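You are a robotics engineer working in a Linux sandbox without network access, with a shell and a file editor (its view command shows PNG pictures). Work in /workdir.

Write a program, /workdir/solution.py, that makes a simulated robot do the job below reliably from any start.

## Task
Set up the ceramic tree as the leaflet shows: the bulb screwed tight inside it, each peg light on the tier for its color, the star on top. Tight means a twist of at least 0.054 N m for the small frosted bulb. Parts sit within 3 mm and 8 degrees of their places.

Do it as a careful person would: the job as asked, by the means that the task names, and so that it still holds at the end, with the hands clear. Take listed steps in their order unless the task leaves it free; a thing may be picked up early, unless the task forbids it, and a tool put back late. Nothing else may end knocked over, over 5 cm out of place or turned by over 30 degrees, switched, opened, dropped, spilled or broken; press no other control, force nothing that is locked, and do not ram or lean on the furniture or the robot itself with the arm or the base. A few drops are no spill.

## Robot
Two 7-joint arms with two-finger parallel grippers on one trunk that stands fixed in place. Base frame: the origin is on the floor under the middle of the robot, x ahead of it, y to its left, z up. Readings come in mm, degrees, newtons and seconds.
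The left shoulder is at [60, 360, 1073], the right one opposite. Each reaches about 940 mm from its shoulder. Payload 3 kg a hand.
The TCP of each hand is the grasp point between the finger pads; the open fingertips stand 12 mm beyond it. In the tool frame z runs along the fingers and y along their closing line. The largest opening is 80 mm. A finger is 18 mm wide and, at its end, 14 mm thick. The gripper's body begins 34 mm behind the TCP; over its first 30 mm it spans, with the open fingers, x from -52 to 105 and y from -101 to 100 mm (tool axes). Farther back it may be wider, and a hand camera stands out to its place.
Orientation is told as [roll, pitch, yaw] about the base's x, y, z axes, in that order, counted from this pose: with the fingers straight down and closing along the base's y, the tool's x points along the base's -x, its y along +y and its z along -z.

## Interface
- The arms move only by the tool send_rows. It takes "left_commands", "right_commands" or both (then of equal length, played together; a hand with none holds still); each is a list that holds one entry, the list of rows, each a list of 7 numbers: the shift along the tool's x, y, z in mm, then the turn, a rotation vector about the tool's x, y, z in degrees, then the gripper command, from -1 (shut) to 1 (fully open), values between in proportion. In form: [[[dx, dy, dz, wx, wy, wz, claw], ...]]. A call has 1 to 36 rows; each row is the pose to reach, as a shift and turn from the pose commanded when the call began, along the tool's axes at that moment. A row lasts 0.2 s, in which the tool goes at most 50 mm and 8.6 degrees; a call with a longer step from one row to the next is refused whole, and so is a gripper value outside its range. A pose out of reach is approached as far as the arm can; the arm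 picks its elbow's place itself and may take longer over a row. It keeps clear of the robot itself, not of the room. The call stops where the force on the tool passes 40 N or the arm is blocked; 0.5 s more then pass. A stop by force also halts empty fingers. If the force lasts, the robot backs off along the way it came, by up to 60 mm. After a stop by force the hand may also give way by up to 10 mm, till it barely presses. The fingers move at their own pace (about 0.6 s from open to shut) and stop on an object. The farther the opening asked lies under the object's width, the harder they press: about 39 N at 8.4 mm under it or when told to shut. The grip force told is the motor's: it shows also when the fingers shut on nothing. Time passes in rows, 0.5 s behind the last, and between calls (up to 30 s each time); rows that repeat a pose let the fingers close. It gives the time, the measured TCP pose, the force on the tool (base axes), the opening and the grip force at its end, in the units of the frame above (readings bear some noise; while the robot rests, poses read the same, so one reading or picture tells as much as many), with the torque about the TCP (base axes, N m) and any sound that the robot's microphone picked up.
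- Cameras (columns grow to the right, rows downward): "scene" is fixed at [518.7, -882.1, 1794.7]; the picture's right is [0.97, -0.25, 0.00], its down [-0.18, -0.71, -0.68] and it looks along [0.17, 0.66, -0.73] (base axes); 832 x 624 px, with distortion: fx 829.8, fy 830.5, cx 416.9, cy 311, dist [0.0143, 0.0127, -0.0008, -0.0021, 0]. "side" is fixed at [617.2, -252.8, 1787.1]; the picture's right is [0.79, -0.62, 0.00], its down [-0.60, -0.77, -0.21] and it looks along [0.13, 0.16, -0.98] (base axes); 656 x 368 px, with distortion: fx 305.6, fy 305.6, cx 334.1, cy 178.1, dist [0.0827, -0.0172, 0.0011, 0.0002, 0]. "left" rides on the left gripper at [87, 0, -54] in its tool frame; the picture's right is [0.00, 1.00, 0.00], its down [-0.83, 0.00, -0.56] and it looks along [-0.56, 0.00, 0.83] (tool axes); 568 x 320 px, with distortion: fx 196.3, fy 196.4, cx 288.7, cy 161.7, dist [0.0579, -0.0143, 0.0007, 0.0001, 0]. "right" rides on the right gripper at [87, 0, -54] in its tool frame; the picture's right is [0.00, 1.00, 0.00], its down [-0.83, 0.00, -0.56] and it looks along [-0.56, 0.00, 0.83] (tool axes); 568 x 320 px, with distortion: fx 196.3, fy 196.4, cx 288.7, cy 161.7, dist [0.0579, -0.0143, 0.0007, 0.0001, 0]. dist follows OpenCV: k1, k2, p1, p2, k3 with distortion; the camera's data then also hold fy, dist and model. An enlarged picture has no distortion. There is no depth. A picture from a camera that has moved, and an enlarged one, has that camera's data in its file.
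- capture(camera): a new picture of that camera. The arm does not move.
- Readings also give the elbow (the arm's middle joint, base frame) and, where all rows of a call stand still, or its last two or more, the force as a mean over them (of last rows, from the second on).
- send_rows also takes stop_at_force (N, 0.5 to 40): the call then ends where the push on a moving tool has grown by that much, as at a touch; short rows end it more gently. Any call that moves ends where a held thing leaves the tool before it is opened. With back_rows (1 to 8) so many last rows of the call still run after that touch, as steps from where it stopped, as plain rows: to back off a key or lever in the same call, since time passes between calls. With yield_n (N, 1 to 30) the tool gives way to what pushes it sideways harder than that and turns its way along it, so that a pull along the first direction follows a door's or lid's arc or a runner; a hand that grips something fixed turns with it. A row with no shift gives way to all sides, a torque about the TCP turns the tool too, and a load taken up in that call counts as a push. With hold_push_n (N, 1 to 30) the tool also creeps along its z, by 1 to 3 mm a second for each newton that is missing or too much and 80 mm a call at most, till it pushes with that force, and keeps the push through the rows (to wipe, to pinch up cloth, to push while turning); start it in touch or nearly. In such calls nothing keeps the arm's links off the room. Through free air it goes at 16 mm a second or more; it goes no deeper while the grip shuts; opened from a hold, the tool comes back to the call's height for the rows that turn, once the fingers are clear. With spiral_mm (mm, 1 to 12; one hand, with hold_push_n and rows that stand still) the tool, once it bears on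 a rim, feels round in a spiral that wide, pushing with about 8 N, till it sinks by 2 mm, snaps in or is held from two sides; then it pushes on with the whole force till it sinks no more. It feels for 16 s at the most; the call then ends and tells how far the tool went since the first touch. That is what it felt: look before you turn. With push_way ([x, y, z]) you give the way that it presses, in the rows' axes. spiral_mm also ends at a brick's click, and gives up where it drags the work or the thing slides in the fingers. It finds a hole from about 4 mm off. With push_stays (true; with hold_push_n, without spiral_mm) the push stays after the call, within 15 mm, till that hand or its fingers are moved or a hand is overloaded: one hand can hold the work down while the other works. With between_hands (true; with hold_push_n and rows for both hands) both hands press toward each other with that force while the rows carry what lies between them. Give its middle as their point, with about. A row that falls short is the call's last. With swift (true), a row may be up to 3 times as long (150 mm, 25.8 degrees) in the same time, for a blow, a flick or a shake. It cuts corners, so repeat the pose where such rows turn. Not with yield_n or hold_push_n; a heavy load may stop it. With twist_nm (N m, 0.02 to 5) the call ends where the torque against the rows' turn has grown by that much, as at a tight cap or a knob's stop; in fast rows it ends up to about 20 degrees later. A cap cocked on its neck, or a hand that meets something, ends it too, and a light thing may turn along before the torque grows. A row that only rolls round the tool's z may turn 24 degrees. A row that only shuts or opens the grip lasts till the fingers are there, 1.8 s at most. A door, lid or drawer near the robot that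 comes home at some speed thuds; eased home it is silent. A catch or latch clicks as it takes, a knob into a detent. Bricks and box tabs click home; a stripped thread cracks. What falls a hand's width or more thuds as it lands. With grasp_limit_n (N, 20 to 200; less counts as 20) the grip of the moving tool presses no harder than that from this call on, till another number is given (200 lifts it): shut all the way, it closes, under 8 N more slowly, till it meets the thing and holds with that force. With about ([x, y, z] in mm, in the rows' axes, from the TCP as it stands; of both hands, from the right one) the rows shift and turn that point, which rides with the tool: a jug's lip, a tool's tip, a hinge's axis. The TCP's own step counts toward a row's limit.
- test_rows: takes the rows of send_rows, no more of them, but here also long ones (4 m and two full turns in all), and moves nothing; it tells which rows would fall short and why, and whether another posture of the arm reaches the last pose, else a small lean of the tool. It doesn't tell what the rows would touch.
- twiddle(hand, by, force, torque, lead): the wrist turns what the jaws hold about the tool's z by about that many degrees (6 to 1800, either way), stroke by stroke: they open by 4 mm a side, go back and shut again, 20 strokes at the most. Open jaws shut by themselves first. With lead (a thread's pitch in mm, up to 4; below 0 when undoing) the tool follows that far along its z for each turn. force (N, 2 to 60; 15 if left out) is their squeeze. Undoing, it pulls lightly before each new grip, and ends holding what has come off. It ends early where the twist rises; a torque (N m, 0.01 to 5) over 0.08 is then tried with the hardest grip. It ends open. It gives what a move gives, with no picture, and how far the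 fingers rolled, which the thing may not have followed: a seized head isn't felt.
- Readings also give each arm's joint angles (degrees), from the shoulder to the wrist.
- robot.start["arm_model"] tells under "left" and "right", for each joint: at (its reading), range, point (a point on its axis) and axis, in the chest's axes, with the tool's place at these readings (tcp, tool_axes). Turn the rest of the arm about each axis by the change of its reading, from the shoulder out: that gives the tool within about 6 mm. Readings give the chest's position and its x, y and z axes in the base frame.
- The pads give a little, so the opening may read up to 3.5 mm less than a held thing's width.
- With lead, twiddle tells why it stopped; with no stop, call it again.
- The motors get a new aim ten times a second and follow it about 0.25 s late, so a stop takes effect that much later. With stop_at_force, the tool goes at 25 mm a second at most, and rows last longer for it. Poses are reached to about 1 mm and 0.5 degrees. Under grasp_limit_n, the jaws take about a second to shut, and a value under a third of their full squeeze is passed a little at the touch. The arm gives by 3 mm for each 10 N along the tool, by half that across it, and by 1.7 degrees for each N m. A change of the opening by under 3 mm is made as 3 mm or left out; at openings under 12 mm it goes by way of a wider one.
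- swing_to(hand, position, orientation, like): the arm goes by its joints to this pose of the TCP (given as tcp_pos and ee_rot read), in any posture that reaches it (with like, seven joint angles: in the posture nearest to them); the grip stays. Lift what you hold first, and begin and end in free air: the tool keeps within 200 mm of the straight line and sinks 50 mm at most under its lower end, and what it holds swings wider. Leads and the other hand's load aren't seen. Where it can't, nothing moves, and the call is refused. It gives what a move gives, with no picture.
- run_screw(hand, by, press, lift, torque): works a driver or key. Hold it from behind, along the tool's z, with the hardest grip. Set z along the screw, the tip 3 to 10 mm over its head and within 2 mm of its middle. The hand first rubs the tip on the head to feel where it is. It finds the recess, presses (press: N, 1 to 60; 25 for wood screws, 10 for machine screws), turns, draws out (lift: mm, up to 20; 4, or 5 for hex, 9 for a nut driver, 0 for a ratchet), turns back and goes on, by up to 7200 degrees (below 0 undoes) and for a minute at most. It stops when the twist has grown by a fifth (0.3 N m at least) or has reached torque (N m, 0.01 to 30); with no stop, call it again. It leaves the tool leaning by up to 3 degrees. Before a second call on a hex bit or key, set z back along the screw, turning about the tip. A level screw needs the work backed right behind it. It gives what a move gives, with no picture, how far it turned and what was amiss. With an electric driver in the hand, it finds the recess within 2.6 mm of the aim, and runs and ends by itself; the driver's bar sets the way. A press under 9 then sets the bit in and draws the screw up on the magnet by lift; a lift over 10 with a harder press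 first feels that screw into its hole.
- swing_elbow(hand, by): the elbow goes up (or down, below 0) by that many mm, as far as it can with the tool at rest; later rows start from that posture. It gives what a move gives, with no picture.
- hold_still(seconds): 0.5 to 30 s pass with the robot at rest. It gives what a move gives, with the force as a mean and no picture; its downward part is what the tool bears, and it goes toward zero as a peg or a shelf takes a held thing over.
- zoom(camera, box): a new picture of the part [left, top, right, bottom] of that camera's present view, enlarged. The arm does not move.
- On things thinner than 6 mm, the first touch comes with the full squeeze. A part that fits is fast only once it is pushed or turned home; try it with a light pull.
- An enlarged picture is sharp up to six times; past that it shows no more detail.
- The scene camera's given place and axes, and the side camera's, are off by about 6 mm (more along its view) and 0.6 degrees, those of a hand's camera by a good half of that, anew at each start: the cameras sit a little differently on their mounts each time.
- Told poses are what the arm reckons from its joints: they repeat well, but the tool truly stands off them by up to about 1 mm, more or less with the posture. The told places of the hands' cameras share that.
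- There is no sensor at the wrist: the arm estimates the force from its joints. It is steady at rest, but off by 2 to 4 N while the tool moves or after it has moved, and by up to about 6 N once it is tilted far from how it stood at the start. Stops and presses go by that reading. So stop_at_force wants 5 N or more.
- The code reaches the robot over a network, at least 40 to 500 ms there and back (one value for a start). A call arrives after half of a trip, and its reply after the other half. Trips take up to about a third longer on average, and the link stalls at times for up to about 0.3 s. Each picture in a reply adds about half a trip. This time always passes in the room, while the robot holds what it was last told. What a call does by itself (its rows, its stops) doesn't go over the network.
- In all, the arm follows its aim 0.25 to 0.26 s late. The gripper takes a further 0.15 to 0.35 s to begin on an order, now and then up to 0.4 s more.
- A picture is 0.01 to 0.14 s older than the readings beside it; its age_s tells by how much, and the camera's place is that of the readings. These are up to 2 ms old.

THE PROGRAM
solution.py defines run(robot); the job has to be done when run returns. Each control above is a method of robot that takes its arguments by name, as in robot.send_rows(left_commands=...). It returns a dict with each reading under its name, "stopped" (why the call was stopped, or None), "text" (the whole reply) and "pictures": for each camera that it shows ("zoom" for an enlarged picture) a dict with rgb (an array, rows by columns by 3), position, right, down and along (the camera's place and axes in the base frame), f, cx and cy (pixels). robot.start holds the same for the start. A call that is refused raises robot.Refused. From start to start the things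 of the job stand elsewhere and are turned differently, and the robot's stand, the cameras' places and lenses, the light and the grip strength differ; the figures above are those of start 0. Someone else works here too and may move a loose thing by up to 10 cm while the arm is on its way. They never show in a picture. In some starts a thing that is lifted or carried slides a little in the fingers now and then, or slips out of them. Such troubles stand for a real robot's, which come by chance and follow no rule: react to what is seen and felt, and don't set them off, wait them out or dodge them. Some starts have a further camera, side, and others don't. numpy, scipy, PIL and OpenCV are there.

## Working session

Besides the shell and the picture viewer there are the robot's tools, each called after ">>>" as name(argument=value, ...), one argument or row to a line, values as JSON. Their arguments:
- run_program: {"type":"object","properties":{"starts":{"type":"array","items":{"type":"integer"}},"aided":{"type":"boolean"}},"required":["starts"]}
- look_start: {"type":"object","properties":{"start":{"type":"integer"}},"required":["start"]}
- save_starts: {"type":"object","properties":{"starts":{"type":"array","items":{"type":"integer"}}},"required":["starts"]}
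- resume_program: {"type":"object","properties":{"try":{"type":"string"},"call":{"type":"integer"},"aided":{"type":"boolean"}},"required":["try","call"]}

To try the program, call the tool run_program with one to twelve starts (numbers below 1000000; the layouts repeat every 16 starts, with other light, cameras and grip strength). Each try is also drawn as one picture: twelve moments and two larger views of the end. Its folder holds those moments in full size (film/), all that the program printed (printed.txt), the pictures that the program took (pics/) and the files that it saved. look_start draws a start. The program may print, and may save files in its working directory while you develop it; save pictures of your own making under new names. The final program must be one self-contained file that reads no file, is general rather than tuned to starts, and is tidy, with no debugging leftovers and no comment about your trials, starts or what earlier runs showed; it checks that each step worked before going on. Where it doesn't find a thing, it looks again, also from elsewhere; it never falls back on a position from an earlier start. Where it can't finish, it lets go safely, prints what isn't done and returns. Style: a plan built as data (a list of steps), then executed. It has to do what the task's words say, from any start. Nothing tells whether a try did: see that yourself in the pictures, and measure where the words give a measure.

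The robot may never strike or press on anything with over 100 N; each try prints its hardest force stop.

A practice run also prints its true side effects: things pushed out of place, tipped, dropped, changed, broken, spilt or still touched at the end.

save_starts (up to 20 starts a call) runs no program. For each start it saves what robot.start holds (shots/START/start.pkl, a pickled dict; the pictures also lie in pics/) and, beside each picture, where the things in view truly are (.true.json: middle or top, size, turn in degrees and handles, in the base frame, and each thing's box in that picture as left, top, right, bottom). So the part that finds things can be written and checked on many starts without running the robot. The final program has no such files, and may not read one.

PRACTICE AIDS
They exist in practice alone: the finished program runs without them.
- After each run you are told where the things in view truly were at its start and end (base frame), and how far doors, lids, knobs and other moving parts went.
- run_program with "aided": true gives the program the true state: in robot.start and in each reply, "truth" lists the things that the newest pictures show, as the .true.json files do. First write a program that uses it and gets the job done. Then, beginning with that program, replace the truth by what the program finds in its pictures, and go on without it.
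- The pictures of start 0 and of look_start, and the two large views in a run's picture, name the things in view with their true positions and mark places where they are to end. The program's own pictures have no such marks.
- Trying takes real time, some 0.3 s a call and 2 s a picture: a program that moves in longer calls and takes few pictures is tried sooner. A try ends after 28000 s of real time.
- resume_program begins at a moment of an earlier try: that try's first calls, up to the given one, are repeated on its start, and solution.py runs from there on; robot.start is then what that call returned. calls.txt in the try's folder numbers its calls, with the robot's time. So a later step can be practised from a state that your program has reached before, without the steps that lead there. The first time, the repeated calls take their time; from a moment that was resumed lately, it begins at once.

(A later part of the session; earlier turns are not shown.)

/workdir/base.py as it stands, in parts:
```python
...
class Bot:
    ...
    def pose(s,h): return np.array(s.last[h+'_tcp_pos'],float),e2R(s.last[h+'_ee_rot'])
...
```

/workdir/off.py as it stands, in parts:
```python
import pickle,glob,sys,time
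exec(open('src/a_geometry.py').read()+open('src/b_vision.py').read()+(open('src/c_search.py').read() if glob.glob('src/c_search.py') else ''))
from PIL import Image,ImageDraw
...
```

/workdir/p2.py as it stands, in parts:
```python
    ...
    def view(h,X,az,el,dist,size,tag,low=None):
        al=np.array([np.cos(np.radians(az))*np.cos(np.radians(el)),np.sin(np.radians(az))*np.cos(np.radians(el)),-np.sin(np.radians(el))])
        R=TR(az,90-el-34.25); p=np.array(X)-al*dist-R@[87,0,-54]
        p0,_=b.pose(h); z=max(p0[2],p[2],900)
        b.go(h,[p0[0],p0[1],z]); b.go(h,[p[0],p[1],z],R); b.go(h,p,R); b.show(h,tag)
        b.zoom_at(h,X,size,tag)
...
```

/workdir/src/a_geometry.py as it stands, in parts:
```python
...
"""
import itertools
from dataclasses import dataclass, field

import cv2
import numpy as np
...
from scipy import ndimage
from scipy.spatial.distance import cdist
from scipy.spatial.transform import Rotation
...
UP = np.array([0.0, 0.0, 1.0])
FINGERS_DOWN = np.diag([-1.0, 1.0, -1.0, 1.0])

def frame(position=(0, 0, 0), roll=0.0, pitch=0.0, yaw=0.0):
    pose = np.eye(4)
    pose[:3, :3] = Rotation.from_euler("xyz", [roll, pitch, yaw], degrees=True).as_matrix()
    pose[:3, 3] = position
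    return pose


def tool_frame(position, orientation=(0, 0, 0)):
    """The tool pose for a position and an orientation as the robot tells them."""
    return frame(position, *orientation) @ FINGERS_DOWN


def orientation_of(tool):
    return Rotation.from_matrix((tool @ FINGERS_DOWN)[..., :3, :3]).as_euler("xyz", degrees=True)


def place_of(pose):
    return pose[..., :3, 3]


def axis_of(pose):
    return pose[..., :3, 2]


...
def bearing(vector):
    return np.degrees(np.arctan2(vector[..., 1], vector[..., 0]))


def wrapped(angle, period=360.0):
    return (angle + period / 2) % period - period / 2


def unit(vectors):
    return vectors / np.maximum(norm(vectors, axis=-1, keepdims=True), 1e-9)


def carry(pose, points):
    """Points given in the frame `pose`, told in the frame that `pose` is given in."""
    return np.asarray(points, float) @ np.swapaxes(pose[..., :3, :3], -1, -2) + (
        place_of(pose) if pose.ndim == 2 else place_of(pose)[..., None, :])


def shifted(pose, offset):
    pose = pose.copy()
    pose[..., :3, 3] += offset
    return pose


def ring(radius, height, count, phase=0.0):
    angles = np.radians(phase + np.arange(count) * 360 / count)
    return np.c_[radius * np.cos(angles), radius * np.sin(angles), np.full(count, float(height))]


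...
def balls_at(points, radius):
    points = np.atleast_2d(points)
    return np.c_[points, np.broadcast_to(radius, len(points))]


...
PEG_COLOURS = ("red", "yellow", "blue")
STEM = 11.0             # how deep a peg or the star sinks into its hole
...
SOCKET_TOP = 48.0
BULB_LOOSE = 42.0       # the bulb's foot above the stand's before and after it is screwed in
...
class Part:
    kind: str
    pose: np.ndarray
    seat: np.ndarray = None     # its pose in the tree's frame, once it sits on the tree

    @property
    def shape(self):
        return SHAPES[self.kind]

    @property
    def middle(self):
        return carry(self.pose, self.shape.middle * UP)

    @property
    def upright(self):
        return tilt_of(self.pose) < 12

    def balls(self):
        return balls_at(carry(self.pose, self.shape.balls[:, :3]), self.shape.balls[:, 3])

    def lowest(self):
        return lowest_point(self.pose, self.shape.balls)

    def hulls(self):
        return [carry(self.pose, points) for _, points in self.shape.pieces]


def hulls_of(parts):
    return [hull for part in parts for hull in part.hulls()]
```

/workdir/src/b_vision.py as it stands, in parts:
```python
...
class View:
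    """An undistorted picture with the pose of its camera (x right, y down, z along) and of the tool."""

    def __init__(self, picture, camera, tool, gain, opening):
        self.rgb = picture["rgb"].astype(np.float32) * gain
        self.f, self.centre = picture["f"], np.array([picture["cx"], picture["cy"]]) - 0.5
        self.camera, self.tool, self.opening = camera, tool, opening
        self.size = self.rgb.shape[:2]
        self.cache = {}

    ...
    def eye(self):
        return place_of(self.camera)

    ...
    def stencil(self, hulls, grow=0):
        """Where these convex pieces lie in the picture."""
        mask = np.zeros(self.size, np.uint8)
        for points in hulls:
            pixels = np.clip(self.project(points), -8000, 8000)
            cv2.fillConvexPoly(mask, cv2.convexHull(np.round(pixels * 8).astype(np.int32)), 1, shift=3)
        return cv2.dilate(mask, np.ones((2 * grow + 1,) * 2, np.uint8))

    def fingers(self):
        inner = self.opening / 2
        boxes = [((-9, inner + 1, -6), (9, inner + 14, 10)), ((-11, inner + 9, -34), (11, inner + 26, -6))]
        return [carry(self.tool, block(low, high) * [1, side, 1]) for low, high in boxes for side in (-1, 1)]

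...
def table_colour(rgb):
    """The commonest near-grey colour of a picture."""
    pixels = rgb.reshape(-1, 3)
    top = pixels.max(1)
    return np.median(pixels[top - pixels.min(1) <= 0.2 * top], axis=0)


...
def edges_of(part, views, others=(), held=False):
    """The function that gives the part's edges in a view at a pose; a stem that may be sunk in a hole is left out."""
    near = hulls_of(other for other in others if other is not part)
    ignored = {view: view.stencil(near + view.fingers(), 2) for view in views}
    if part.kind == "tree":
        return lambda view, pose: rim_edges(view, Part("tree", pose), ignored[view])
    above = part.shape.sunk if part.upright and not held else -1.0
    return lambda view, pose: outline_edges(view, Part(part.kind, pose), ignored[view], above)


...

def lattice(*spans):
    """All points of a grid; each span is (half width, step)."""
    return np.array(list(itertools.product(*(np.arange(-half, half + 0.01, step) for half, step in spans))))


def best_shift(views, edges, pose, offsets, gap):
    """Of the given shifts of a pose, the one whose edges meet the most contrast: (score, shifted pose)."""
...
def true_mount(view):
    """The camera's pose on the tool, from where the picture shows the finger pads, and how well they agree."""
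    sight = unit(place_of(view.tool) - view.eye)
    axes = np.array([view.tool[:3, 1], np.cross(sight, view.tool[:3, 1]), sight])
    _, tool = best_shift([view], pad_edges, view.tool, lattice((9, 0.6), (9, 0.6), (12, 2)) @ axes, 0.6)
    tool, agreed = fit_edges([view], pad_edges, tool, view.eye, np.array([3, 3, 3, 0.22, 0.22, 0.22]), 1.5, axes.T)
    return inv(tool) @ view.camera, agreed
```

```bash
cd /workdir; cut -c1-1500 runs/010_start7/printed.txt; echo; cut -c1-200 runs/009_start7/printed.txt | tail -28;  cut -c1-200 runs/008_start7/printed.txt | tail -22; grep -n -i "twiddle" -B3 -A6 p2.py p3.py | cut -c1-260 | head -60; cut -c1-250 runs/007_start7/printed.txt | tail -16
```

```text
free + mean -0.028 sd 0.074 rel -179 -179 stand -42.0 Fz 0.4 
free - mean -0.037 sd 0.079 rel -179 -179 stand -42.0 Fz -0.1 
thread + mean -0.037 sd 0.062 rel 172 50 stand -111.0 Fz 0.6 
ramp + mean -0.007 sd 0.044 rel 46 1 stand 179.0 Fz 1.3 [(46, 0.03), (42, -0.01), (38, 0.0), (34, -0.11), (30, 0.01), (26, -0.04), (22, 0.08), (18, 0.02), (14, -0.02), (10, 0.02), (10, 0.0), (9, 0.04), (9, -0.06), (8, -0.07), (8, 0.01), (7, -0.02), (7, 0.02), (5, -0.03), (5, -0.06), (4, -0.04), (3, -0.01), (3, 0.12), (2, 0.02), (2, 0.0), (1, -0.04), (1, -0.03), (2, -0.04), (0, 0.03), (0, 0.0), (1, -0.03)]
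slip20 + mean 0.004 sd 0.069 rel 0 -6 stand 106.0 Fz 0.6 
ramp - mean 0.000 sd 0.056 rel -6 31 stand 148.0 Fz 0.9 [(-6, -0.08), (-6, -0.03), (-3, -0.02), (-3, -0.06), (-2, 0.11), (-1, 0.02), (0, -0.01), (2, 0.1), (3, -0.02), (4, -0.03), (6, -0.04), (6, -0.02), (7, 0.02), (9, 0.0), (13, 0.09), (17, -0.02), (21, 0.0), (25, -0.1), (28, 0.07), (31, 0.03)]
again + mean 0.001 sd 0.068 rel 28 -2 stand 86.0 Fz -0.4 
slip34 + mean 0.029 sd 0.047 rel -6 -44 stand 47.0 Fz -0.4 
slip34 push5 mean 0.078 sd 0.148 rel -48 -100 stand 45.0 Fz 5.7 

-4 {} -> - | T,F,yaw -0.06 1.3 17.4 0.0 (-140.0, -51.0, 811.0) []
-8 {'twist_nm': 0.12} -> stopped in row 7  | T,F,yaw -0.16 0.4 20.3 17.1 (-137.0, -51.0, 811.0) []
-4 {} -> - | T,F,yaw 0.02 0.4 24.1 0.1 (-137.0, -51.0, 811.0) []
-8 {'twist_nm': 0.15} -> stopped in row 15 | T,F,yaw -0.24 0.2 31.1 19.2 (-130.0, -51.0, 811.0) []
tighten again
4 {} -> - | T,F,yaw -0.07 0.7 27.1 0.0 (-131.0, -51.0, 811.0) []
36 {'twist_nm': 0.12} -> stopped in row 3  | T,F,yaw 0.04 -0.2 24.9 17.4 (-133.0, -51.0, 811.0) []
10 {} -> - | T,F,yaw 0.19 -1.5 15.0 17.4 (-143.0, -51.0, 811.0) []
10 {} -> - | T,F,yaw 0.15 0.6 5.1 17.0 (-151.0, -51.0, 811.0) []
undo test
-4 {} -> - | T,F,yaw -0.01 0.0 8.7 0.1 (-151.0, -51.0, 811.0) []
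-8 {'twist_nm': 0.05} -> stopped in row 2  | T,F,yaw -0.11 -0.1 9.2 19.7 (-151.0, -51.0, 811.0) []
-4 {} -> - | T,F,yaw -0.05 -0.2 13.1 0.0 (-151.0, -51.0, 811.0) []
-8 {'twist_nm': 0.07} -> stopped in row 4  | T,F,yaw 0.14 -1.1 14.0 19.7 (-150.0, -51.0, 811.0) []
-4 {} -> - | T,F,yaw -0.06 0.2 17.7 0.0 (-150.0, -51.0, 811.0) []
-8 {'twist_nm': 0.09} -> stopped in row 3  | T,F,yaw -0.11 -0.1 18.9 20.7 (-149.0, -51.0, 811.0) []
-4 {} -> - | T,F,yaw 0.01 -0.1 23.0 0.1 (-149.0, -51.0, 811.0) []
-8 {'twist_nm': 0.12} -> stopped in row 4  | T,F,yaw -0.09 -0.1 24.4 19.8 (-148.0, -51.0, 811.0) []
-4 {} -> - | T,F,yaw -0.01 -0.6 28.5 0.0 (-148.0, -51.0, 811.0) []
-8 {'twist_nm': 0.15} -> - | T,F,yaw -0.08 0.6 36.1 20.1 (-140.0, -51.0, 811.0) []
-4 {} -> - | T,F,yaw 0.04 -0.6 40.2 0.1 (-140.0, -51.0, 811.0) []
-8 {'twist_nm': 0.2} -> stopped in row 12 | T,F,yaw -0.14 -0.4 45.7 17.7 (-134.0, -51.0, 811.0) []
strip test
36 {'twist_nm': 0.12} -> stopped in row 3  | T,F,yaw 0.04 -0.3 44.6 34.0 (-135.0, -51.0, 811.0) []
15 {'hold_push_n': 3} -> - | T,F,yaw 0.0 2.5 29.9 34.2 (-150.0, -51.0, 811.0) []
15 {'hold_push_n': 6} -> - | T,F,yaw 0.27 6.4 15.3 34.2 (-152.0, -51.0, 811.0) []
15 {'hold_push_n': 10} -> - | T,F,yaw 0.09 10.0 0.2 34.2 (-152.0, -52.0, 811.0) []
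15 {'hold_push_n': 20} -> - | T,F,yaw 0.41 20.0 -14.6 34.0 (-152.0, -52.0, 811.0) []
12 {'twist_nm': 0.03} -> stopped in row 2 (left hand): the torque grew by the amount asked; the comm | T,F,yaw -0.08 (-0.09, -0.1, 25.3) (104.0, -156.0, 811.0)
4 {} -> - | T,F,yaw -0.1 (-0.09, 0.4, 21.1) (104.0, -156.0, 811.0)
gripped (-0.08, 0.5, 21.1) (104.0, -156.0, 811.0)
12 {'twist_nm': 0.05} -> stopped in row 3 (left hand): the torque grew by the amount asked; the comm | T,F,yaw -0.06 (-0.07, 0.4, 21.0) (104.0, -157.0, 811.0)
4 {} -> - | T,F,yaw -0.13 (-0.13, 1.0, 16.9) (104.0, -157.0, 811.0)
gripped (-0.13, 1.1, 16.9) (104.0, -157.0, 811.0)
12 {'twist_nm': 0.07} -> stopped in row 3 (left hand): the torque grew by the amount asked; the comm | T,F,yaw -0.06 (-0.06, 0.9, 16.7) (103.0, -157.0, 811.0)
4 {} -> - | T,F,yaw 0.08 (0.08, -1.0, 12.6) (104.0, -157.0, 811.0)
gripped (0.08, -0.9, 12.6) (104.0, -157.0, 811.0)
12 {'twist_nm': 0.09} -> stopped in row 3 (left hand): the torque grew by the amount asked; the comm | T,F,yaw 0.04 (0.05, -0.9, 12.3) (103.0, -157.0, 811.0)
4 {} -> - | T,F,yaw 0.11 (0.11, -0.4, 8.2) (103.0, -157.0, 811.0)
gripped (0.0, -0.3, 8.2) (103.0, -157.0, 811.0)
12 {'twist_nm': 0.12} -> stopped in row 4 (left hand): the torque grew by the amount asked; the comm | T,F,yaw 0.03 (0.02, -0.6, 7.0) (103.0, -157.0, 811.0)
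4 {} -> - | T,F,yaw 0.09 (0.09, 0.7, 3.2) (103.0, -157.0, 811.0)
gripped (0.08, 0.7, 3.2) (103.0, -157.0, 811.0)
12 {'twist_nm': 0.15} -> stopped in row 5 (left hand): the torque grew by the amount asked; the comm | T,F,yaw 0.11 (0.1, 0.6, 1.4) (103.0, -157.0, 811.0)
4 {} -> - | T,F,yaw -0.05 (-0.05, 0.0, -2.7) (103.0, -157.0, 811.0)
gripped (-0.01, -0.2, -2.7) (103.0, -157.0, 811.0)
12 {'hold_push_n': 5} -> - | T,F,yaw 0.09 (0.05, 5.5, -14.4) (102.0, -158.0, 811.0)
4 {} -> - | T,F,yaw -0.02 (-0.03, -0.6, -18.4) (103.0, -158.0, 811.0)
gripped (-0.05, -0.6, -18.4) (103.0, -158.0, 811.0)
12 {'hold_push_n': 10} -> - | T,F,yaw 0.2 (0.06, 8.9, -30.6) (102.0, -158.0, 811.0)
p3.py-29-        h='left';R=TR(-18,0);g=C('bulb')+[0,0,4.5+3]
p3.py-30-        b.go(h,[700,200,1050],R,w=40);b.go(h,g+[0,0,50],R);b.go(h,g+[0,0,10],R);b.go(h,g,R,step=5);b.show(h,'ready')
p3.py-31-        for k in range(4):
p3.py:32:            r=b.keep(robot.twiddle(hand=h,by=400,force=12,lead=2.5)); txt(r); b.show(h,'tw'); tell(b,'bulb','stand'); b.zoom_at(h,S+[0,0,10],80,'tw')
p3.py-33-    finally: b.save()
   truth [('bulb', [791.0, 124.0, 819.0], -139.0, 0, [792.0, 845.0]), ('stand', [791.0, 124.0, 774.0], -41.0, 0, [750.0, 798.0])]
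   truth [('bulb', [791.0, 124.0, 819.0], -138.0, 0, [792.0, 845.0])]
   truth [('bulb', [791.0, 124.0, 819.0], -138.0, 0, [792.0, 845.0])]
ready left 67.1 [792.0, 122.8, 825.7] [0.0, 0.2, -17.8] F [-0.2, -2.2, 0.0] T [0.39, -0.06, 0.06] w 40.3 0.1 q [13.9, 58.9, 6.5, 63.3, -6.5, 58.3, 2.9]
   | fingers rolled: 400.0 ; strokes: 4
tw left 96.2 [791.1, 123.4, 824.3] [-0.2, 0.4, -58.3] F [0.7, -1.2, -0.6] T [0.22, -0.14, 0.08] w 33.0 0.1 q [12.1, 59.1, 9.3, 63.4, -9.4, 58.6, -36.3]
   truth [('bulb', [791.0, 124.0, 816.0], -179.0, 0, [789.0, 842.0]), ('stand', [791.0, 124.0, 774.0], -41.0, 0, [750.0, 798.0])]
   | fingers rolled: 400.0 ; strokes: 4
tw left 125.8 [790.9, 124.3, 821.1] [-0.5, 0.3, -98.6] F [1.9, -0.7, -0.2] T [0.31, 0.09, -0.03] w 34.1 0.1 q [9.0, 60.1, 14.4, 63.0, -14.8, 59.2, -74.4]
   truth [('bulb', [791.0, 125.0, 813.0], 139.0, 0, [786.0, 839.0]), ('stand', [791.0, 125.0, 774.0], -42.0, 0, [750.0, 798.0])]
   | fingers rolled: 400.0 ; strokes: 4
tw left 154.6 [790.8, 123.9, 819.1] [-0.7, -0.2, -138.9] F [-0.1, -2.1, -0.4] T [0.29, -0.08, 0.03] w 34.1 0.1 q [5.7, 61.4, 20.1, 62.5, -20.6, 60.0, -112.5]
   truth [('bulb', [791.0, 124.0, 811.0], 104.0, 0, [784.0, 837.0]), ('stand', [791.0, 124.0, 774.0], -156.0, 0, [750.0, 798.0])]
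   | fingers rolled: 400.0 ; strokes: 5
tw left 191.9 [790.6, 125.7, 818.0] [-0.4, -0.5, -179.3] F [-0.1, -1.7, -0.2] T [0.28, -0.15, -0.03] w 33.0 0.1 q [2.0, 62.7, 26.2, 62.6, -26.9, 60.9, -150.5]
   truth [('bulb', [792.0, 126.0, 811.0], 103.0, 0, [784.0, 837.0]), ('stand', [792.0, 126.0, 774.0], -157.0, 0, [750.0, 798.0])]
```

```bash
cd /workdir; python - <<'E'
import re
s=open('src/a_geometry.py').read()
s=s.replace('''import itertools
from dataclasses import dataclass, field
''','''import itertools
from contextlib import contextmanager, suppress
from dataclasses import dataclass
''').replace('''from scipy.spatial.distance''','''from scipy.spatial import cKDTree
from scipy.spatial.distance''')
s=s.replace('''def frame(position=(0, 0, 0), roll=0.0, pitch=0.0, yaw=0.0):''','''def frame(position=(0, 0, 0), roll=0.0, pitch=0.0, yaw=0.0):''')
s=s.replace('''def ring(radius, height''','''def backed(tools, back=0.0, rise=0.0):
    """Tool poses drawn back along the fingers and raised."""
    return shifted(tools, rise * UP - back * axis_of(tools))


def elevation(vector):
    return np.degrees(np.arcsin(unit(vector)[..., 2]))


def lattice(*spans):
    """All points of a grid; each span is (half width, step)."""
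    return np.array(list(itertools.product(*(np.arange(-half, half + 0.01, step) for half, step in spans))))


SPINS = np.array([frame(yaw=angle) for angle in range(0, 360, 15)])


def ring(radius, height''')
s=s.replace('''    seat: np.ndarray = None     # its pose in the tree's frame, once it sits on the tree
''','''    base: "Part" = None     # the part that it has been set into
''')
open('src/a_geometry.py','w').write(s)
s=open('src/b_vision.py').read()
s=s.replace('''def lattice(*spans):
    """All points of a grid; each span is (half width, step)."""
    return np.array(list(itertools.product(*(np.arange(-half, half + 0.01, step) for half, step in spans))))


''','')
s=s.replace('''    def __init__(self, picture, camera, tool, gain, opening):''','''    def __init__(self, picture, camera, tool, gain, opening, load=()):''')
s=s.replace('''self.camera, self.tool, self.opening = camera, tool, opening''','''self.camera, self.tool, self.opening, self.load = camera, tool, opening, list(load)''')
s=s.replace('''    near = hulls_of(other for other in others if other is not part)
    ignored = {view: view.stencil(near + view.fingers(), 2) for view in views}
''','''    def in_the_way(view):
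        nearer = [other for other in others if other not in (part, part.base) and (
            other.kind == part.kind or other.base is part or view.scale(other.middle) > view.scale(part.middle))]
        return view.stencil(hulls_of(nearer) + view.fingers() + ([] if held else view.load), 2)

    ignored = {view: in_the_way(view) for view in views}
''')
open('src/b_vision.py','w').write(s)
E
cat > src/d_arms.py <<'E'


# ------------------------------------------------------------------------------------------------ arms

UPPER_ARM, FOREARM, WRIST_OFFSET, HAND_LENGTH = 326.6, 392.7, 88.0, 207.0
WIDE_BOX = [133, 34, 445, 210]      # the part of a hand's picture that shows the table but not the fingers
FINGER_BOX = [194, 196, 384, 303]   # the part that shows the fingers


class Trouble(Exception):
    """Something did not go as planned."""


def camera_of(picture):
    camera = frame(picture["position"])
    camera[:3, :3] = Rotation.from_matrix(np.transpose([picture[way] for way in ("right", "down", "along")])).as_matrix()
    return camera


class Hand:
    """One arm with its gripper and camera."""

    def __init__(self, robot, name):
        self.robot, self.name, self.side = robot, name, 1 if name == "left" else -1
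        self.shoulder = np.add(robot.start["chest position"], robot.start["arm_model"][name]["point"][1])
        self.home = tool_frame(self.shoulder + [430, 90 * self.side, 30])
        self.note(robot.start)
        self.lens = robot.start["pictures"][name]
        self.told_mount = self.mount = inv(self.tool) @ camera_of(self.lens)
        self.gain = self.home_joints = None
        self.opening = min(self.width, 80.0)
        self.grip = Grip(np.eye(4), 0, 80)
        self.load = self.grasp = self.source = None

    def note(self, reply):
        self.reply = reply
        self.tool = tool_frame(self.reading("tcp_pos"), self.reading("ee_rot"))
        self.width = float(self.reading("width"))

    def reading(self, name):
        return np.array(self.reply[f"{self.name}_{name}"], float)

    def call(self, control, **arguments):
        try:
            reply = getattr(self.robot, control)(**arguments)
        except self.robot.Refused as refusal:
            raise Trouble(f"{control} was refused: {refusal}") from refusal
        if "clock" in reply:
            self.note(reply)
        return reply

    def joints(self, tools):
        """Roughly where the wrist and the elbow are for these tool poses."""
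        along = axis_of(tools)
        flange = place_of(tools) - HAND_LENGTH * along - self.shoulder
        wrist = flange - WRIST_OFFSET * unit(flange - along * np.sum(flange * along, -1, keepdims=True))
        span, line = norm(wrist, axis=-1, keepdims=True), unit(wrist)
        run = (UPPER_ARM ** 2 - FOREARM ** 2 + span ** 2) / (2 * span)
        elbow = line * run + unit(UP - line * line[..., 2:]) * np.sqrt(np.maximum(UPPER_ARM ** 2 - run ** 2, 0))
        return self.shoulder + wrist, self.shoulder + elbow

    def middle_yaw(self, tools):
        """The yaw at which the last joint is in the middle of its range."""
        return bearing(place_of(tools) - self.shoulder) - 45 * self.side

    def roll(self, tools):
        return wrapped(bearing(-tools[..., :3, 0]) - self.middle_yaw(tools))

    def strain(self, tools):
        """How awkward these poses are for the arm: near 0 at ease, infinite out of reach."""
        wrist, elbow = self.joints(tools)
        span, roll = norm(wrist - self.shoulder, axis=-1), np.abs(self.roll(tools))
        forward = np.sum(axis_of(tools) * unit((wrist - self.shoulder) * [1, 1, 0]), axis=-1)
        bend = elevation(wrist - elbow) + np.degrees(np.arctan2(-axis_of(tools)[..., 2], forward)) - 12
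        cost = np.maximum(span - 680, 0) / 40 + (roll / 150) ** 4 + np.maximum(5 - bend, 0) / 50
        return np.where((span < 710) & (roll < 152) & (bend > -24), cost, np.inf)

    def path(self, stops, step, turn):
        """Poses on eased straight legs from the first stop through the others, at most `step` and `turn` apart."""
        stops = np.array(stops)
        values = np.c_[place_of(stops), orientation_of(stops)[:, :2], self.middle_yaw(stops) + self.roll(stops)]
        legs = []
        for start, end in zip(values, values[1:]):
            count = int(1.5 * max(norm(end[:3] - start[:3]) / step, norm(end[3:] - start[3:]) / turn)) + 1
            share = np.arange(1, count + 1)[:, None] / count
            legs.append(start + (end - start) * share ** 2 * (3 - 2 * share))
        values = np.vstack(legs)
        poses = shifted(np.tile(np.eye(4), (len(values), 1, 1)), values[:, :3])
        poses[:, :3, :3] = Rotation.from_euler("xyz", values[:, 3:], degrees=True).as_matrix()
        return poses @ FINGERS_DOWN

    def rows(self, poses):
        relative = inv(self.tool) @ np.array(poses)
        turns = Rotation.from_matrix(relative[:, :3, :3]).as_rotvec(degrees=True)
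        for before, turn in zip(turns, turns[1:]):
            if norm(turn - before) > 180:
                turn -= 360 * unit(turn)
        return np.c_[place_of(relative), turns, np.full(len(turns), self.opening / 40 - 1)]

    def send(self, rows, control="send_rows", **options):
        return self.call(control, **{f"{self.name}_commands": [np.asarray(rows, float).tolist()]}, **options)

    def can_follow(self, stops):
        poses = self.path([self.tool, *stops], 60, 25)
        rows = self.rows(poses)[np.unique(np.linspace(0, len(poses) - 1, 36).round().astype(int))]
        with suppress(Trouble):
            return f"{self.name} hand would fall short" not in self.send(rows, "test_rows")
        return True

    def move(self, *stops, speed=40.0, rest=2, **options):
        """Goes through the stops at up to `speed` mm a row; a stop asked for by an option is no trouble."""
        poses = [*self.path([self.tool, *stops], speed, 8.0), *[stops[-1]] * rest]
        while poses:
            rows = self.rows(poses[:36])
            rows = rows[np.cumsum(norm(rows[:, 3:6], axis=1) > 170) == 0]
            stopped = self.send(rows, **options)["stopped"]
            if self.load and self.width < 3:
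                raise Trouble(f"the {self.load.kind} part slipped out of the fingers")
            if stopped and options:
                return
            if stopped or norm(place_of(self.tool) - place_of(poses[len(rows) - 1])) > 5:
                raise Trouble(f"the {self.name} arm fell short ({stopped})")
            poses = poses[len(rows):]

    def set_fingers(self, opening, **options):
        self.opening = opening
        self.send(self.rows([self.tool] * 4), **options)

    def ease_posture(self):
        """At home: brings the joints back to how they first stood there."""
        joints = self.reading("joint angles")
        if self.home_joints is None:
            self.home_joints = joints
        elif np.abs(joints - self.home_joints).max() > 15:
            self.call("swing_to", hand=self.name, position=place_of(self.home).tolist(), orientation=[0, 0, 0],
                      like=self.home_joints.tolist())

    def zoom(self, box):
        picture = self.call("zoom", camera=self.name, box=[int(round(side)) for side in box])["pictures"]["zoom"]
        self.tool = camera_of(picture) @ inv(self.told_mount)
        if self.gain is None:
            self.gain = 1 / table_colour(picture["rgb"].astype(np.float32))
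        load = Part(self.load.kind, self.tool @ self.grasp).hulls() if self.load else []
        return View(picture, self.tool @ self.mount, self.tool, self.gain, self.width, load)

    def look(self, points, margin):
        """An enlarged picture that shows these points and `margin` mm round them."""
        local = carry(inv(self.tool @ self.mount), points)
        scale = self.lens["f"] / np.maximum(local[:, 2:], 30)
        pixels = local[:, :2] * scale + [self.lens["cx"], self.lens["cy"]]
        low, high = (pixels - margin * scale).min(0), (pixels + margin * scale).max(0)
        size = np.array(self.lens["rgb"].shape[1::-1])
        half = size * np.clip(np.max((high - low) / size), 1 / 6, 1) / 2
        middle = np.clip((low + high) / 2, half, size - half)
        return self.zoom([*(middle - half), *(middle + half)])

    def calibrate(self):
        """Finds how the camera truly sits on the gripper, and tells whether that worked."""
        if self.gain is None:
            self.zoom(WIDE_BOX)
        mount, agreed = true_mount(self.zoom(FINGER_BOX))
        if agreed > 0.6:
            self.mount = mount
        return agreed > 0.6
E
cat > src/e_plan.py <<'E'


# ------------------------------------------------------------------------------------------------ grips

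@dataclass(eq=False)
class Grip:
    """A way to hold a part: `tool` is the tool's pose in the part's frame."""
    tool: np.ndarray
    width: float
    opening: float
    handicap: float = 0.0
    direct: bool = True     # whether the part can go to its seat in this grip
    skew: float = 0.0       # by how much the closing fingers turn a lying part

    @property
    def approach(self):
        pivot = self.tool[2, 3] * UP
        return frame(pivot, roll=self.skew) @ shifted(self.tool, -pivot)


def hold(lean, height, ahead=0.0, spin=0.0, flipped=False):
    """The fingers lean toward the part's axis, which passes `ahead` of the TCP; the camera is low unless flipped."""
    return frame(yaw=spin) @ tool_frame((-ahead, 0, height), (0, -lean, 0)) @ frame(yaw=180 * flipped)


def round_grips(width, opening, standing, lying, aheads):
    """Grips for a slim round part, at a height for when it stands and at one for when it lies."""
    steep, slanted, upright = aheads
    grips = [Grip(hold(lean, standing, 5), width, opening, handicap) for lean, handicap in ((26, 0), (31, 0.2), (20, 0.3))]
    grips += [Grip(hold(lean, lying, slanted), width, opening, handicap) for lean, handicap in ((45, 0.8), (53, 0.9))]
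    grips += [Grip(hold(0, standing), width, opening, 0.6, False)]
    grips += [Grip(hold(lean, standing, 5, flipped=True), width, opening, 0.6 + lean / 100, False) for lean in (25, 35, 45)]
    for (lean, ahead), flipped, skew in itertools.product(
            ((90, upright), (70, steep), (110, steep), (50, slanted), (130, slanted)), (False, True), range(-60, 61, 20)):
        grips.append(Grip(hold(lean, lying, ahead, flipped=flipped), width, opening + abs(skew) * 0.45,
                          1 + abs(lean - 90) / 100 + abs(skew) / 20, False, skew))
    return grips


@dataclass
class Handling:
    grips: list
    force: float
    lift: float     # how far it is raised before it is carried
    hover: float    # how far above its seat it is aimed
    drop: float     # how far above its seat it is let go
    speed: float
    round: bool = True


PEG_HANDLING = Handling(round_grips(11.6, 24, 26, 21, (9.0, 8.9, 7.4)), 20, 46, STEM + 4, 2.5, 30)
HANDLING = {
    **{colour: PEG_HANDLING for colour in PEG_COLOURS},
    "bulb": Handling(round_grips(22, 34, 33, 31, (5.5, 5.5, 3.5)), 20, 46, SOCKET_TOP - BULB_LOOSE + 4, 0.5, 30),
    "star": Handling([Grip(hold(lean, 39, 0, spin, flipped), 8, 24, lean / 80 + 0.2 * flipped)
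                      for lean in (0, 15, 25) for spin in (0, 180) for flipped in (False, True)]
                     + [Grip(hold(45, 44, 10.5, spin), 41, 56, 1.0) for spin in (90, -90)],
                     20, 40, STEM + 4, 1.5, 25, False),
    "stand": Handling([Grip(hold(lean, height, flipped=flipped), 22, 35, lean / 100 + 0.1 * flipped)
                       for lean, height in ((0, 48), (15, 49.5), (22, 50), (30, 50.2), (38, 50.2))
                       for flipped in (False, True)], 200, 12, 12, 0, 18),
    "tree": Handling([Grip(hold(0, 197, spin=spin), 18, 36) for spin in range(0, 360, 30)],
                     200, 12, 63, 0, 16, False),
}
SCREW_GRIP = Grip(hold(0, 33), 22, 36)


def equal_poses(part):
    """The poses that look like the part's; in the first, a round part's x axis points down."""
    if not HANDLING[part.kind].round:
        return part.pose[None]
    return part.pose @ frame(yaw=bearing(-part.pose[2])) @ SPINS


# ------------------------------------------------------------------------------------------------ free space

ROOMY = 12.0    # a gap that needs no care


def gripper_boxes(grip):
    """(corner, corner, rounding) of boxes that hold the gripper, with some air, while its fingers move."""
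    inner, outer = grip.width / 2, grip.opening / 2
    boxes = [((-9, inner, -6), (9, outer + 15, 12), 2.5), ((-11, inner + 9, -34), (11, outer + 27, -6), 2.0)]
    boxes += [(np.multiply(low, (1, -1, 1)), np.multiply(high, (1, -1, 1)), edge) for low, high, edge in boxes]
    return boxes + [((-23, -104, -62), (23, 104, -31), 8.0), ((-33, -105, -118), (33, 105, -56), 10.0),
                    ((-56, -16, -94), (-25, 16, -48), 3.0)]


WRIST_BALLS = np.array([(95, 0, -69, 27), (45, 0, -90, 14), (65, 0, -82, 14), (0, 0, -150, 60), (0, 0, -210, 70)], float)


class Space:
    """The room that is left between some parts, the ground and the far end of the work place."""

    def __init__(self, ground, parts):
        self.ground = ground
        self.balls = np.vstack([ground.balls, balls_at(np.zeros(3), 0.0), *(part.balls() for part in parts)])
        self.index = cKDTree(self.balls[:, :3])

    def room(self, points):
        """The level distance from the points to the nearest thing."""
        return np.min(cdist(points[:, :2], self.balls[:, :2]) - self.balls[:, 3], axis=1)

    def gaps(self, tools, centres, radii, half=np.zeros(3)):
        """For each tool pose, the narrowest gap round its rounded boxes, which lie along the tool's axes."""
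        count, flat = centres.shape[1], centres.reshape(-1, 3)
        pairs = cKDTree(flat).sparse_distance_matrix(self.index, norm(half) + radii.max() + 9 + ROOMY,
                                                     output_type="ndarray")
        owner, balls = pairs["i"] // count, self.balls[pairs["j"]]
        local = np.einsum("nk,nkj->nj", balls[:, :3] - flat[pairs["i"]], tools[owner, :3, :3])
        extent = (np.abs(tools[:, :3, :3]) @ half)[:, None] + radii[:, None]
        height = centres[..., 2] - extent[..., 2] - self.ground.height
        behind = self.ground.far_end + 0.25 * height - centres[..., 0] - extent[..., 0]
        gaps = np.minimum(height, behind).min(1).clip(max=ROOMY)
        np.minimum.at(gaps, owner, norm(np.maximum(np.abs(local) - half, 0), axis=1) - radii[pairs["i"] % count] - balls[:, 3])
        return gaps

    def ball_gaps(self, tools, balls):
        return self.gaps(tools, carry(tools, balls[:, :3]), balls[:, 3])

    def arm_gaps(self, hand, grip, tools):
        wrist, elbow = hand.joints(tools)
        forearm = wrist[:, None] + unit(elbow - wrist)[:, None] * np.array([0, 70, 140, 210])[:, None]
        gaps = [self.gaps(tools, forearm, np.full(4, 75.0)), self.ball_gaps(tools, WRIST_BALLS)]
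        for low, high, edge in gripper_boxes(grip):
            gaps.append(self.gaps(tools, carry(tools, [np.add(low, high) / 2]), np.array([edge]),
                                  np.abs(np.subtract(high, low)) / 2 - edge))
        return np.min(gaps, axis=0)

    def cost(self, hand, grip, tools, stops, load=None):
        """What it costs to pass the stops (back, rise) at each of these tool poses; `load` is held at the last."""
        paths = np.stack([backed(tools, *stop) for stop in stops], axis=1)
        cost = hand.strain(paths).max(1)
        cost[(np.abs(tools[:, 2, 1]) > 0.14) | (tools[:, 2, 2] > -0.45)] = np.inf
        live = np.isfinite(cost)
        if live.any():
            gaps = self.arm_gaps(hand, grip, paths[live].reshape(-1, 4, 4)).reshape(-1, len(stops)).min(1)
            if load is not None:
                gaps = np.minimum(gaps, self.ball_gaps(paths[live, -1], load) + 2)
            cost[live] += np.where(gaps > 0.3, (1 - gaps / ROOMY) ** 2, np.inf)
        return cost

    def route(self, hand, grip, start, end, load=None):
        """The stops of a short and low way between two tool poses that keeps clear of things; None if there is none."""
        low = min(start[2, 3], end[2, 3])
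        for rise, pull in sorted(itertools.product((0, 20, 45, 80, 130, 190, 260, 330), (0, 60, 130, 200)),
                                 key=lambda option: option[0] + 1.5 * option[1]):
            vias = [shifted(tool, max(low + rise - tool[2, 3], 0) * UP
                            + pull * unit((hand.shoulder - place_of(tool)) * [1, 1, 0])) for tool in (start, end)]
            tools = np.vstack([start[None], hand.path([start, *vias, end], 12, 6)])
            wrong = ~np.isfinite(hand.strain(tools))
            if wrong[np.argmin(wrong):-1].any():
                continue
            gaps = self.arm_gaps(hand, grip, tools)
            if load is not None:
                gaps = np.minimum(gaps, self.ball_gaps(tools, load))
            need = [min(gaps[k], 4) - 1 + 0.15 * norm(place_of(tools) - place_of(tools[k]), axis=1) for k in (0, -1)]
            if np.all(gaps >= np.min(need, axis=0).clip(max=9)):
                return [via for via, tool in zip(vias, (start, end)) if norm(via - tool) > 1] + [end]
        return None
E
python t11.py
```

```text
013_start0 | 16 | 16 | z746.7 | t 0.2 0.6 1.3 0.1 | [0.11 0.7  0.84] | 4 | stand [854.0, 13.0, 774.0] [ 1.67  1.35 -3.26] tilt 0 0 yaw 0.0 | red [851.0, -75.0, 756.0] [ 1.68  2.06 -2.51] tilt 95 -4 yaw -0.0
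013_start1 | 16 | 16 | z752.3 | t 0.2 0.6 1.3 0.1 | [1.05 0.44 2.22] | 4 | red [725.0, -220.0, 780.0] [0.87 0.39 4.08] tilt 0 0 yaw -0.0 | yellow [775.0, -220.0, 780.0] [0.31 0.38 5.  ] tilt 0 0 yaw -0.0 | blue [775.0, -270.0, 780.0] [0.98 0.63 3.3 ] tilt 0 4 yaw 0.0
013_start2 | 16 | 16 | z749.9 | t 0.2 0.6 1.2 0.1 | [ 1.18 -0.76  1.4 ] | 4
013_start4 | 16 | 16 | z750.2 | t 0.2 0.6 1.2 0.1 | [-0.67 -0.18  1.26] | 4 | red [559.0, 12.0, 769.0] [-0.35 -0.98  3.73] tilt 0 0 yaw -0.0
013_start8 | 16 | 16 | z747.3 | t 0.2 0.5 1.2 0.1 | [-0.21 -0.07  0.55] | 4
013_start9 | 16 | 16 | z747.7 | t 0.3 0.5 1.2 0.1 | [ 0.96 -0.33  1.11] | 4 | stand [865.0, -87.0, 774.0] [ 2.64 -0.3  -2.3 ] tilt 0 0 yaw 0.5 | red [758.0, -204.0, 756.0] [ 1.71 -0.43 -0.41] tilt 87 4 yaw -0.0
013_start10 | 16 | 16 | z747.8 | t 0.3 0.5 1.1 0.1 | [ 0.52 -0.39  0.25] | 4
013_start14 | 16 | 16 | z749.9 | t 0.2 0.5 1.3 0.1 | [ 0.31 -0.69  0.34] | 4 | red [716.0, -53.0, 769.0] [ 0.94 -1.35  3.16] tilt 0 0 yaw 0.0 | red [725.0, -170.0, 780.0] [ 0.81 -0.68  3.55] tilt 0 0 yaw -0.0 | yellow [775.0, -170.0, 780.0] [ 0.62 -0.67  3.45] tilt 0 0 yaw -0.0 | yellow [725.0, -220.0, 780.0] [ 0.73 -0.46  3.53] tilt 0 0 yaw -0.0
013_start15 | 16 | 16 | z751.0 | t 0.2 0.6 1.2 0.1 | [-0.08 -0.18  2.1 ] | 4
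013_start21 | 16 | 16 | z750.0 | t 0.3 0.5 1.2 0.1 | [-1.26  1.54  2.45] | 4 | red [872.0, -47.0, 769.0] [-1.9   1.83  2.41] tilt 0 0 yaw -0.0 | red [886.0, -77.0, 769.0] [-1.93  1.76  2.69] tilt 0 0 yaw -0.0 | yellow [580.0, -113.0, 769.0] [-0.82  1.46  3.1 ] tilt 0 0 yaw -0.0 | yellow [725.0, -170.0, 780.0] [-1.41  1.7   2.79] tilt 0 0 yaw -0.0 | blue [692.0, -223.0, 769.0] [-1.4   1.83  2.65] tilt 0 0 yaw -0.0
013_start27 | 16 | 16 | z750.5 | t 0.2 0.6 1.3 0.1 | [ 0.1  -0.78  2.82] | 4 | red [725.0, -170.0, 780.0] [ 0.3  -0.01  4.46] tilt 0 0 yaw -0.0 | yellow [822.0, -287.0, 769.0] [0.85 0.79 3.7 ] tilt 0 0 yaw -0.0 | yellow [775.0, -170.0, 780.0] [-0.49 -0.02  5.58] tilt 0 0 yaw -0.0 | yellow [725.0, -220.0, 780.0] [0.92 0.55 3.47] tilt 0 0 yaw -0.0 | blue [804.0, -57.0, 769.0] [-0.67 -0.85  4.11] tilt 0 0 yaw -0.0 | blue [775.0, -220.0, 780.0] [-0.29  0.26  5.46] tilt 0 0 yaw -0.0
013_start29 | 16 | 16 | z750.0 | t 0.2 0.6 1.3 0.1 | [0.21 0.95 1.36] | 4
```

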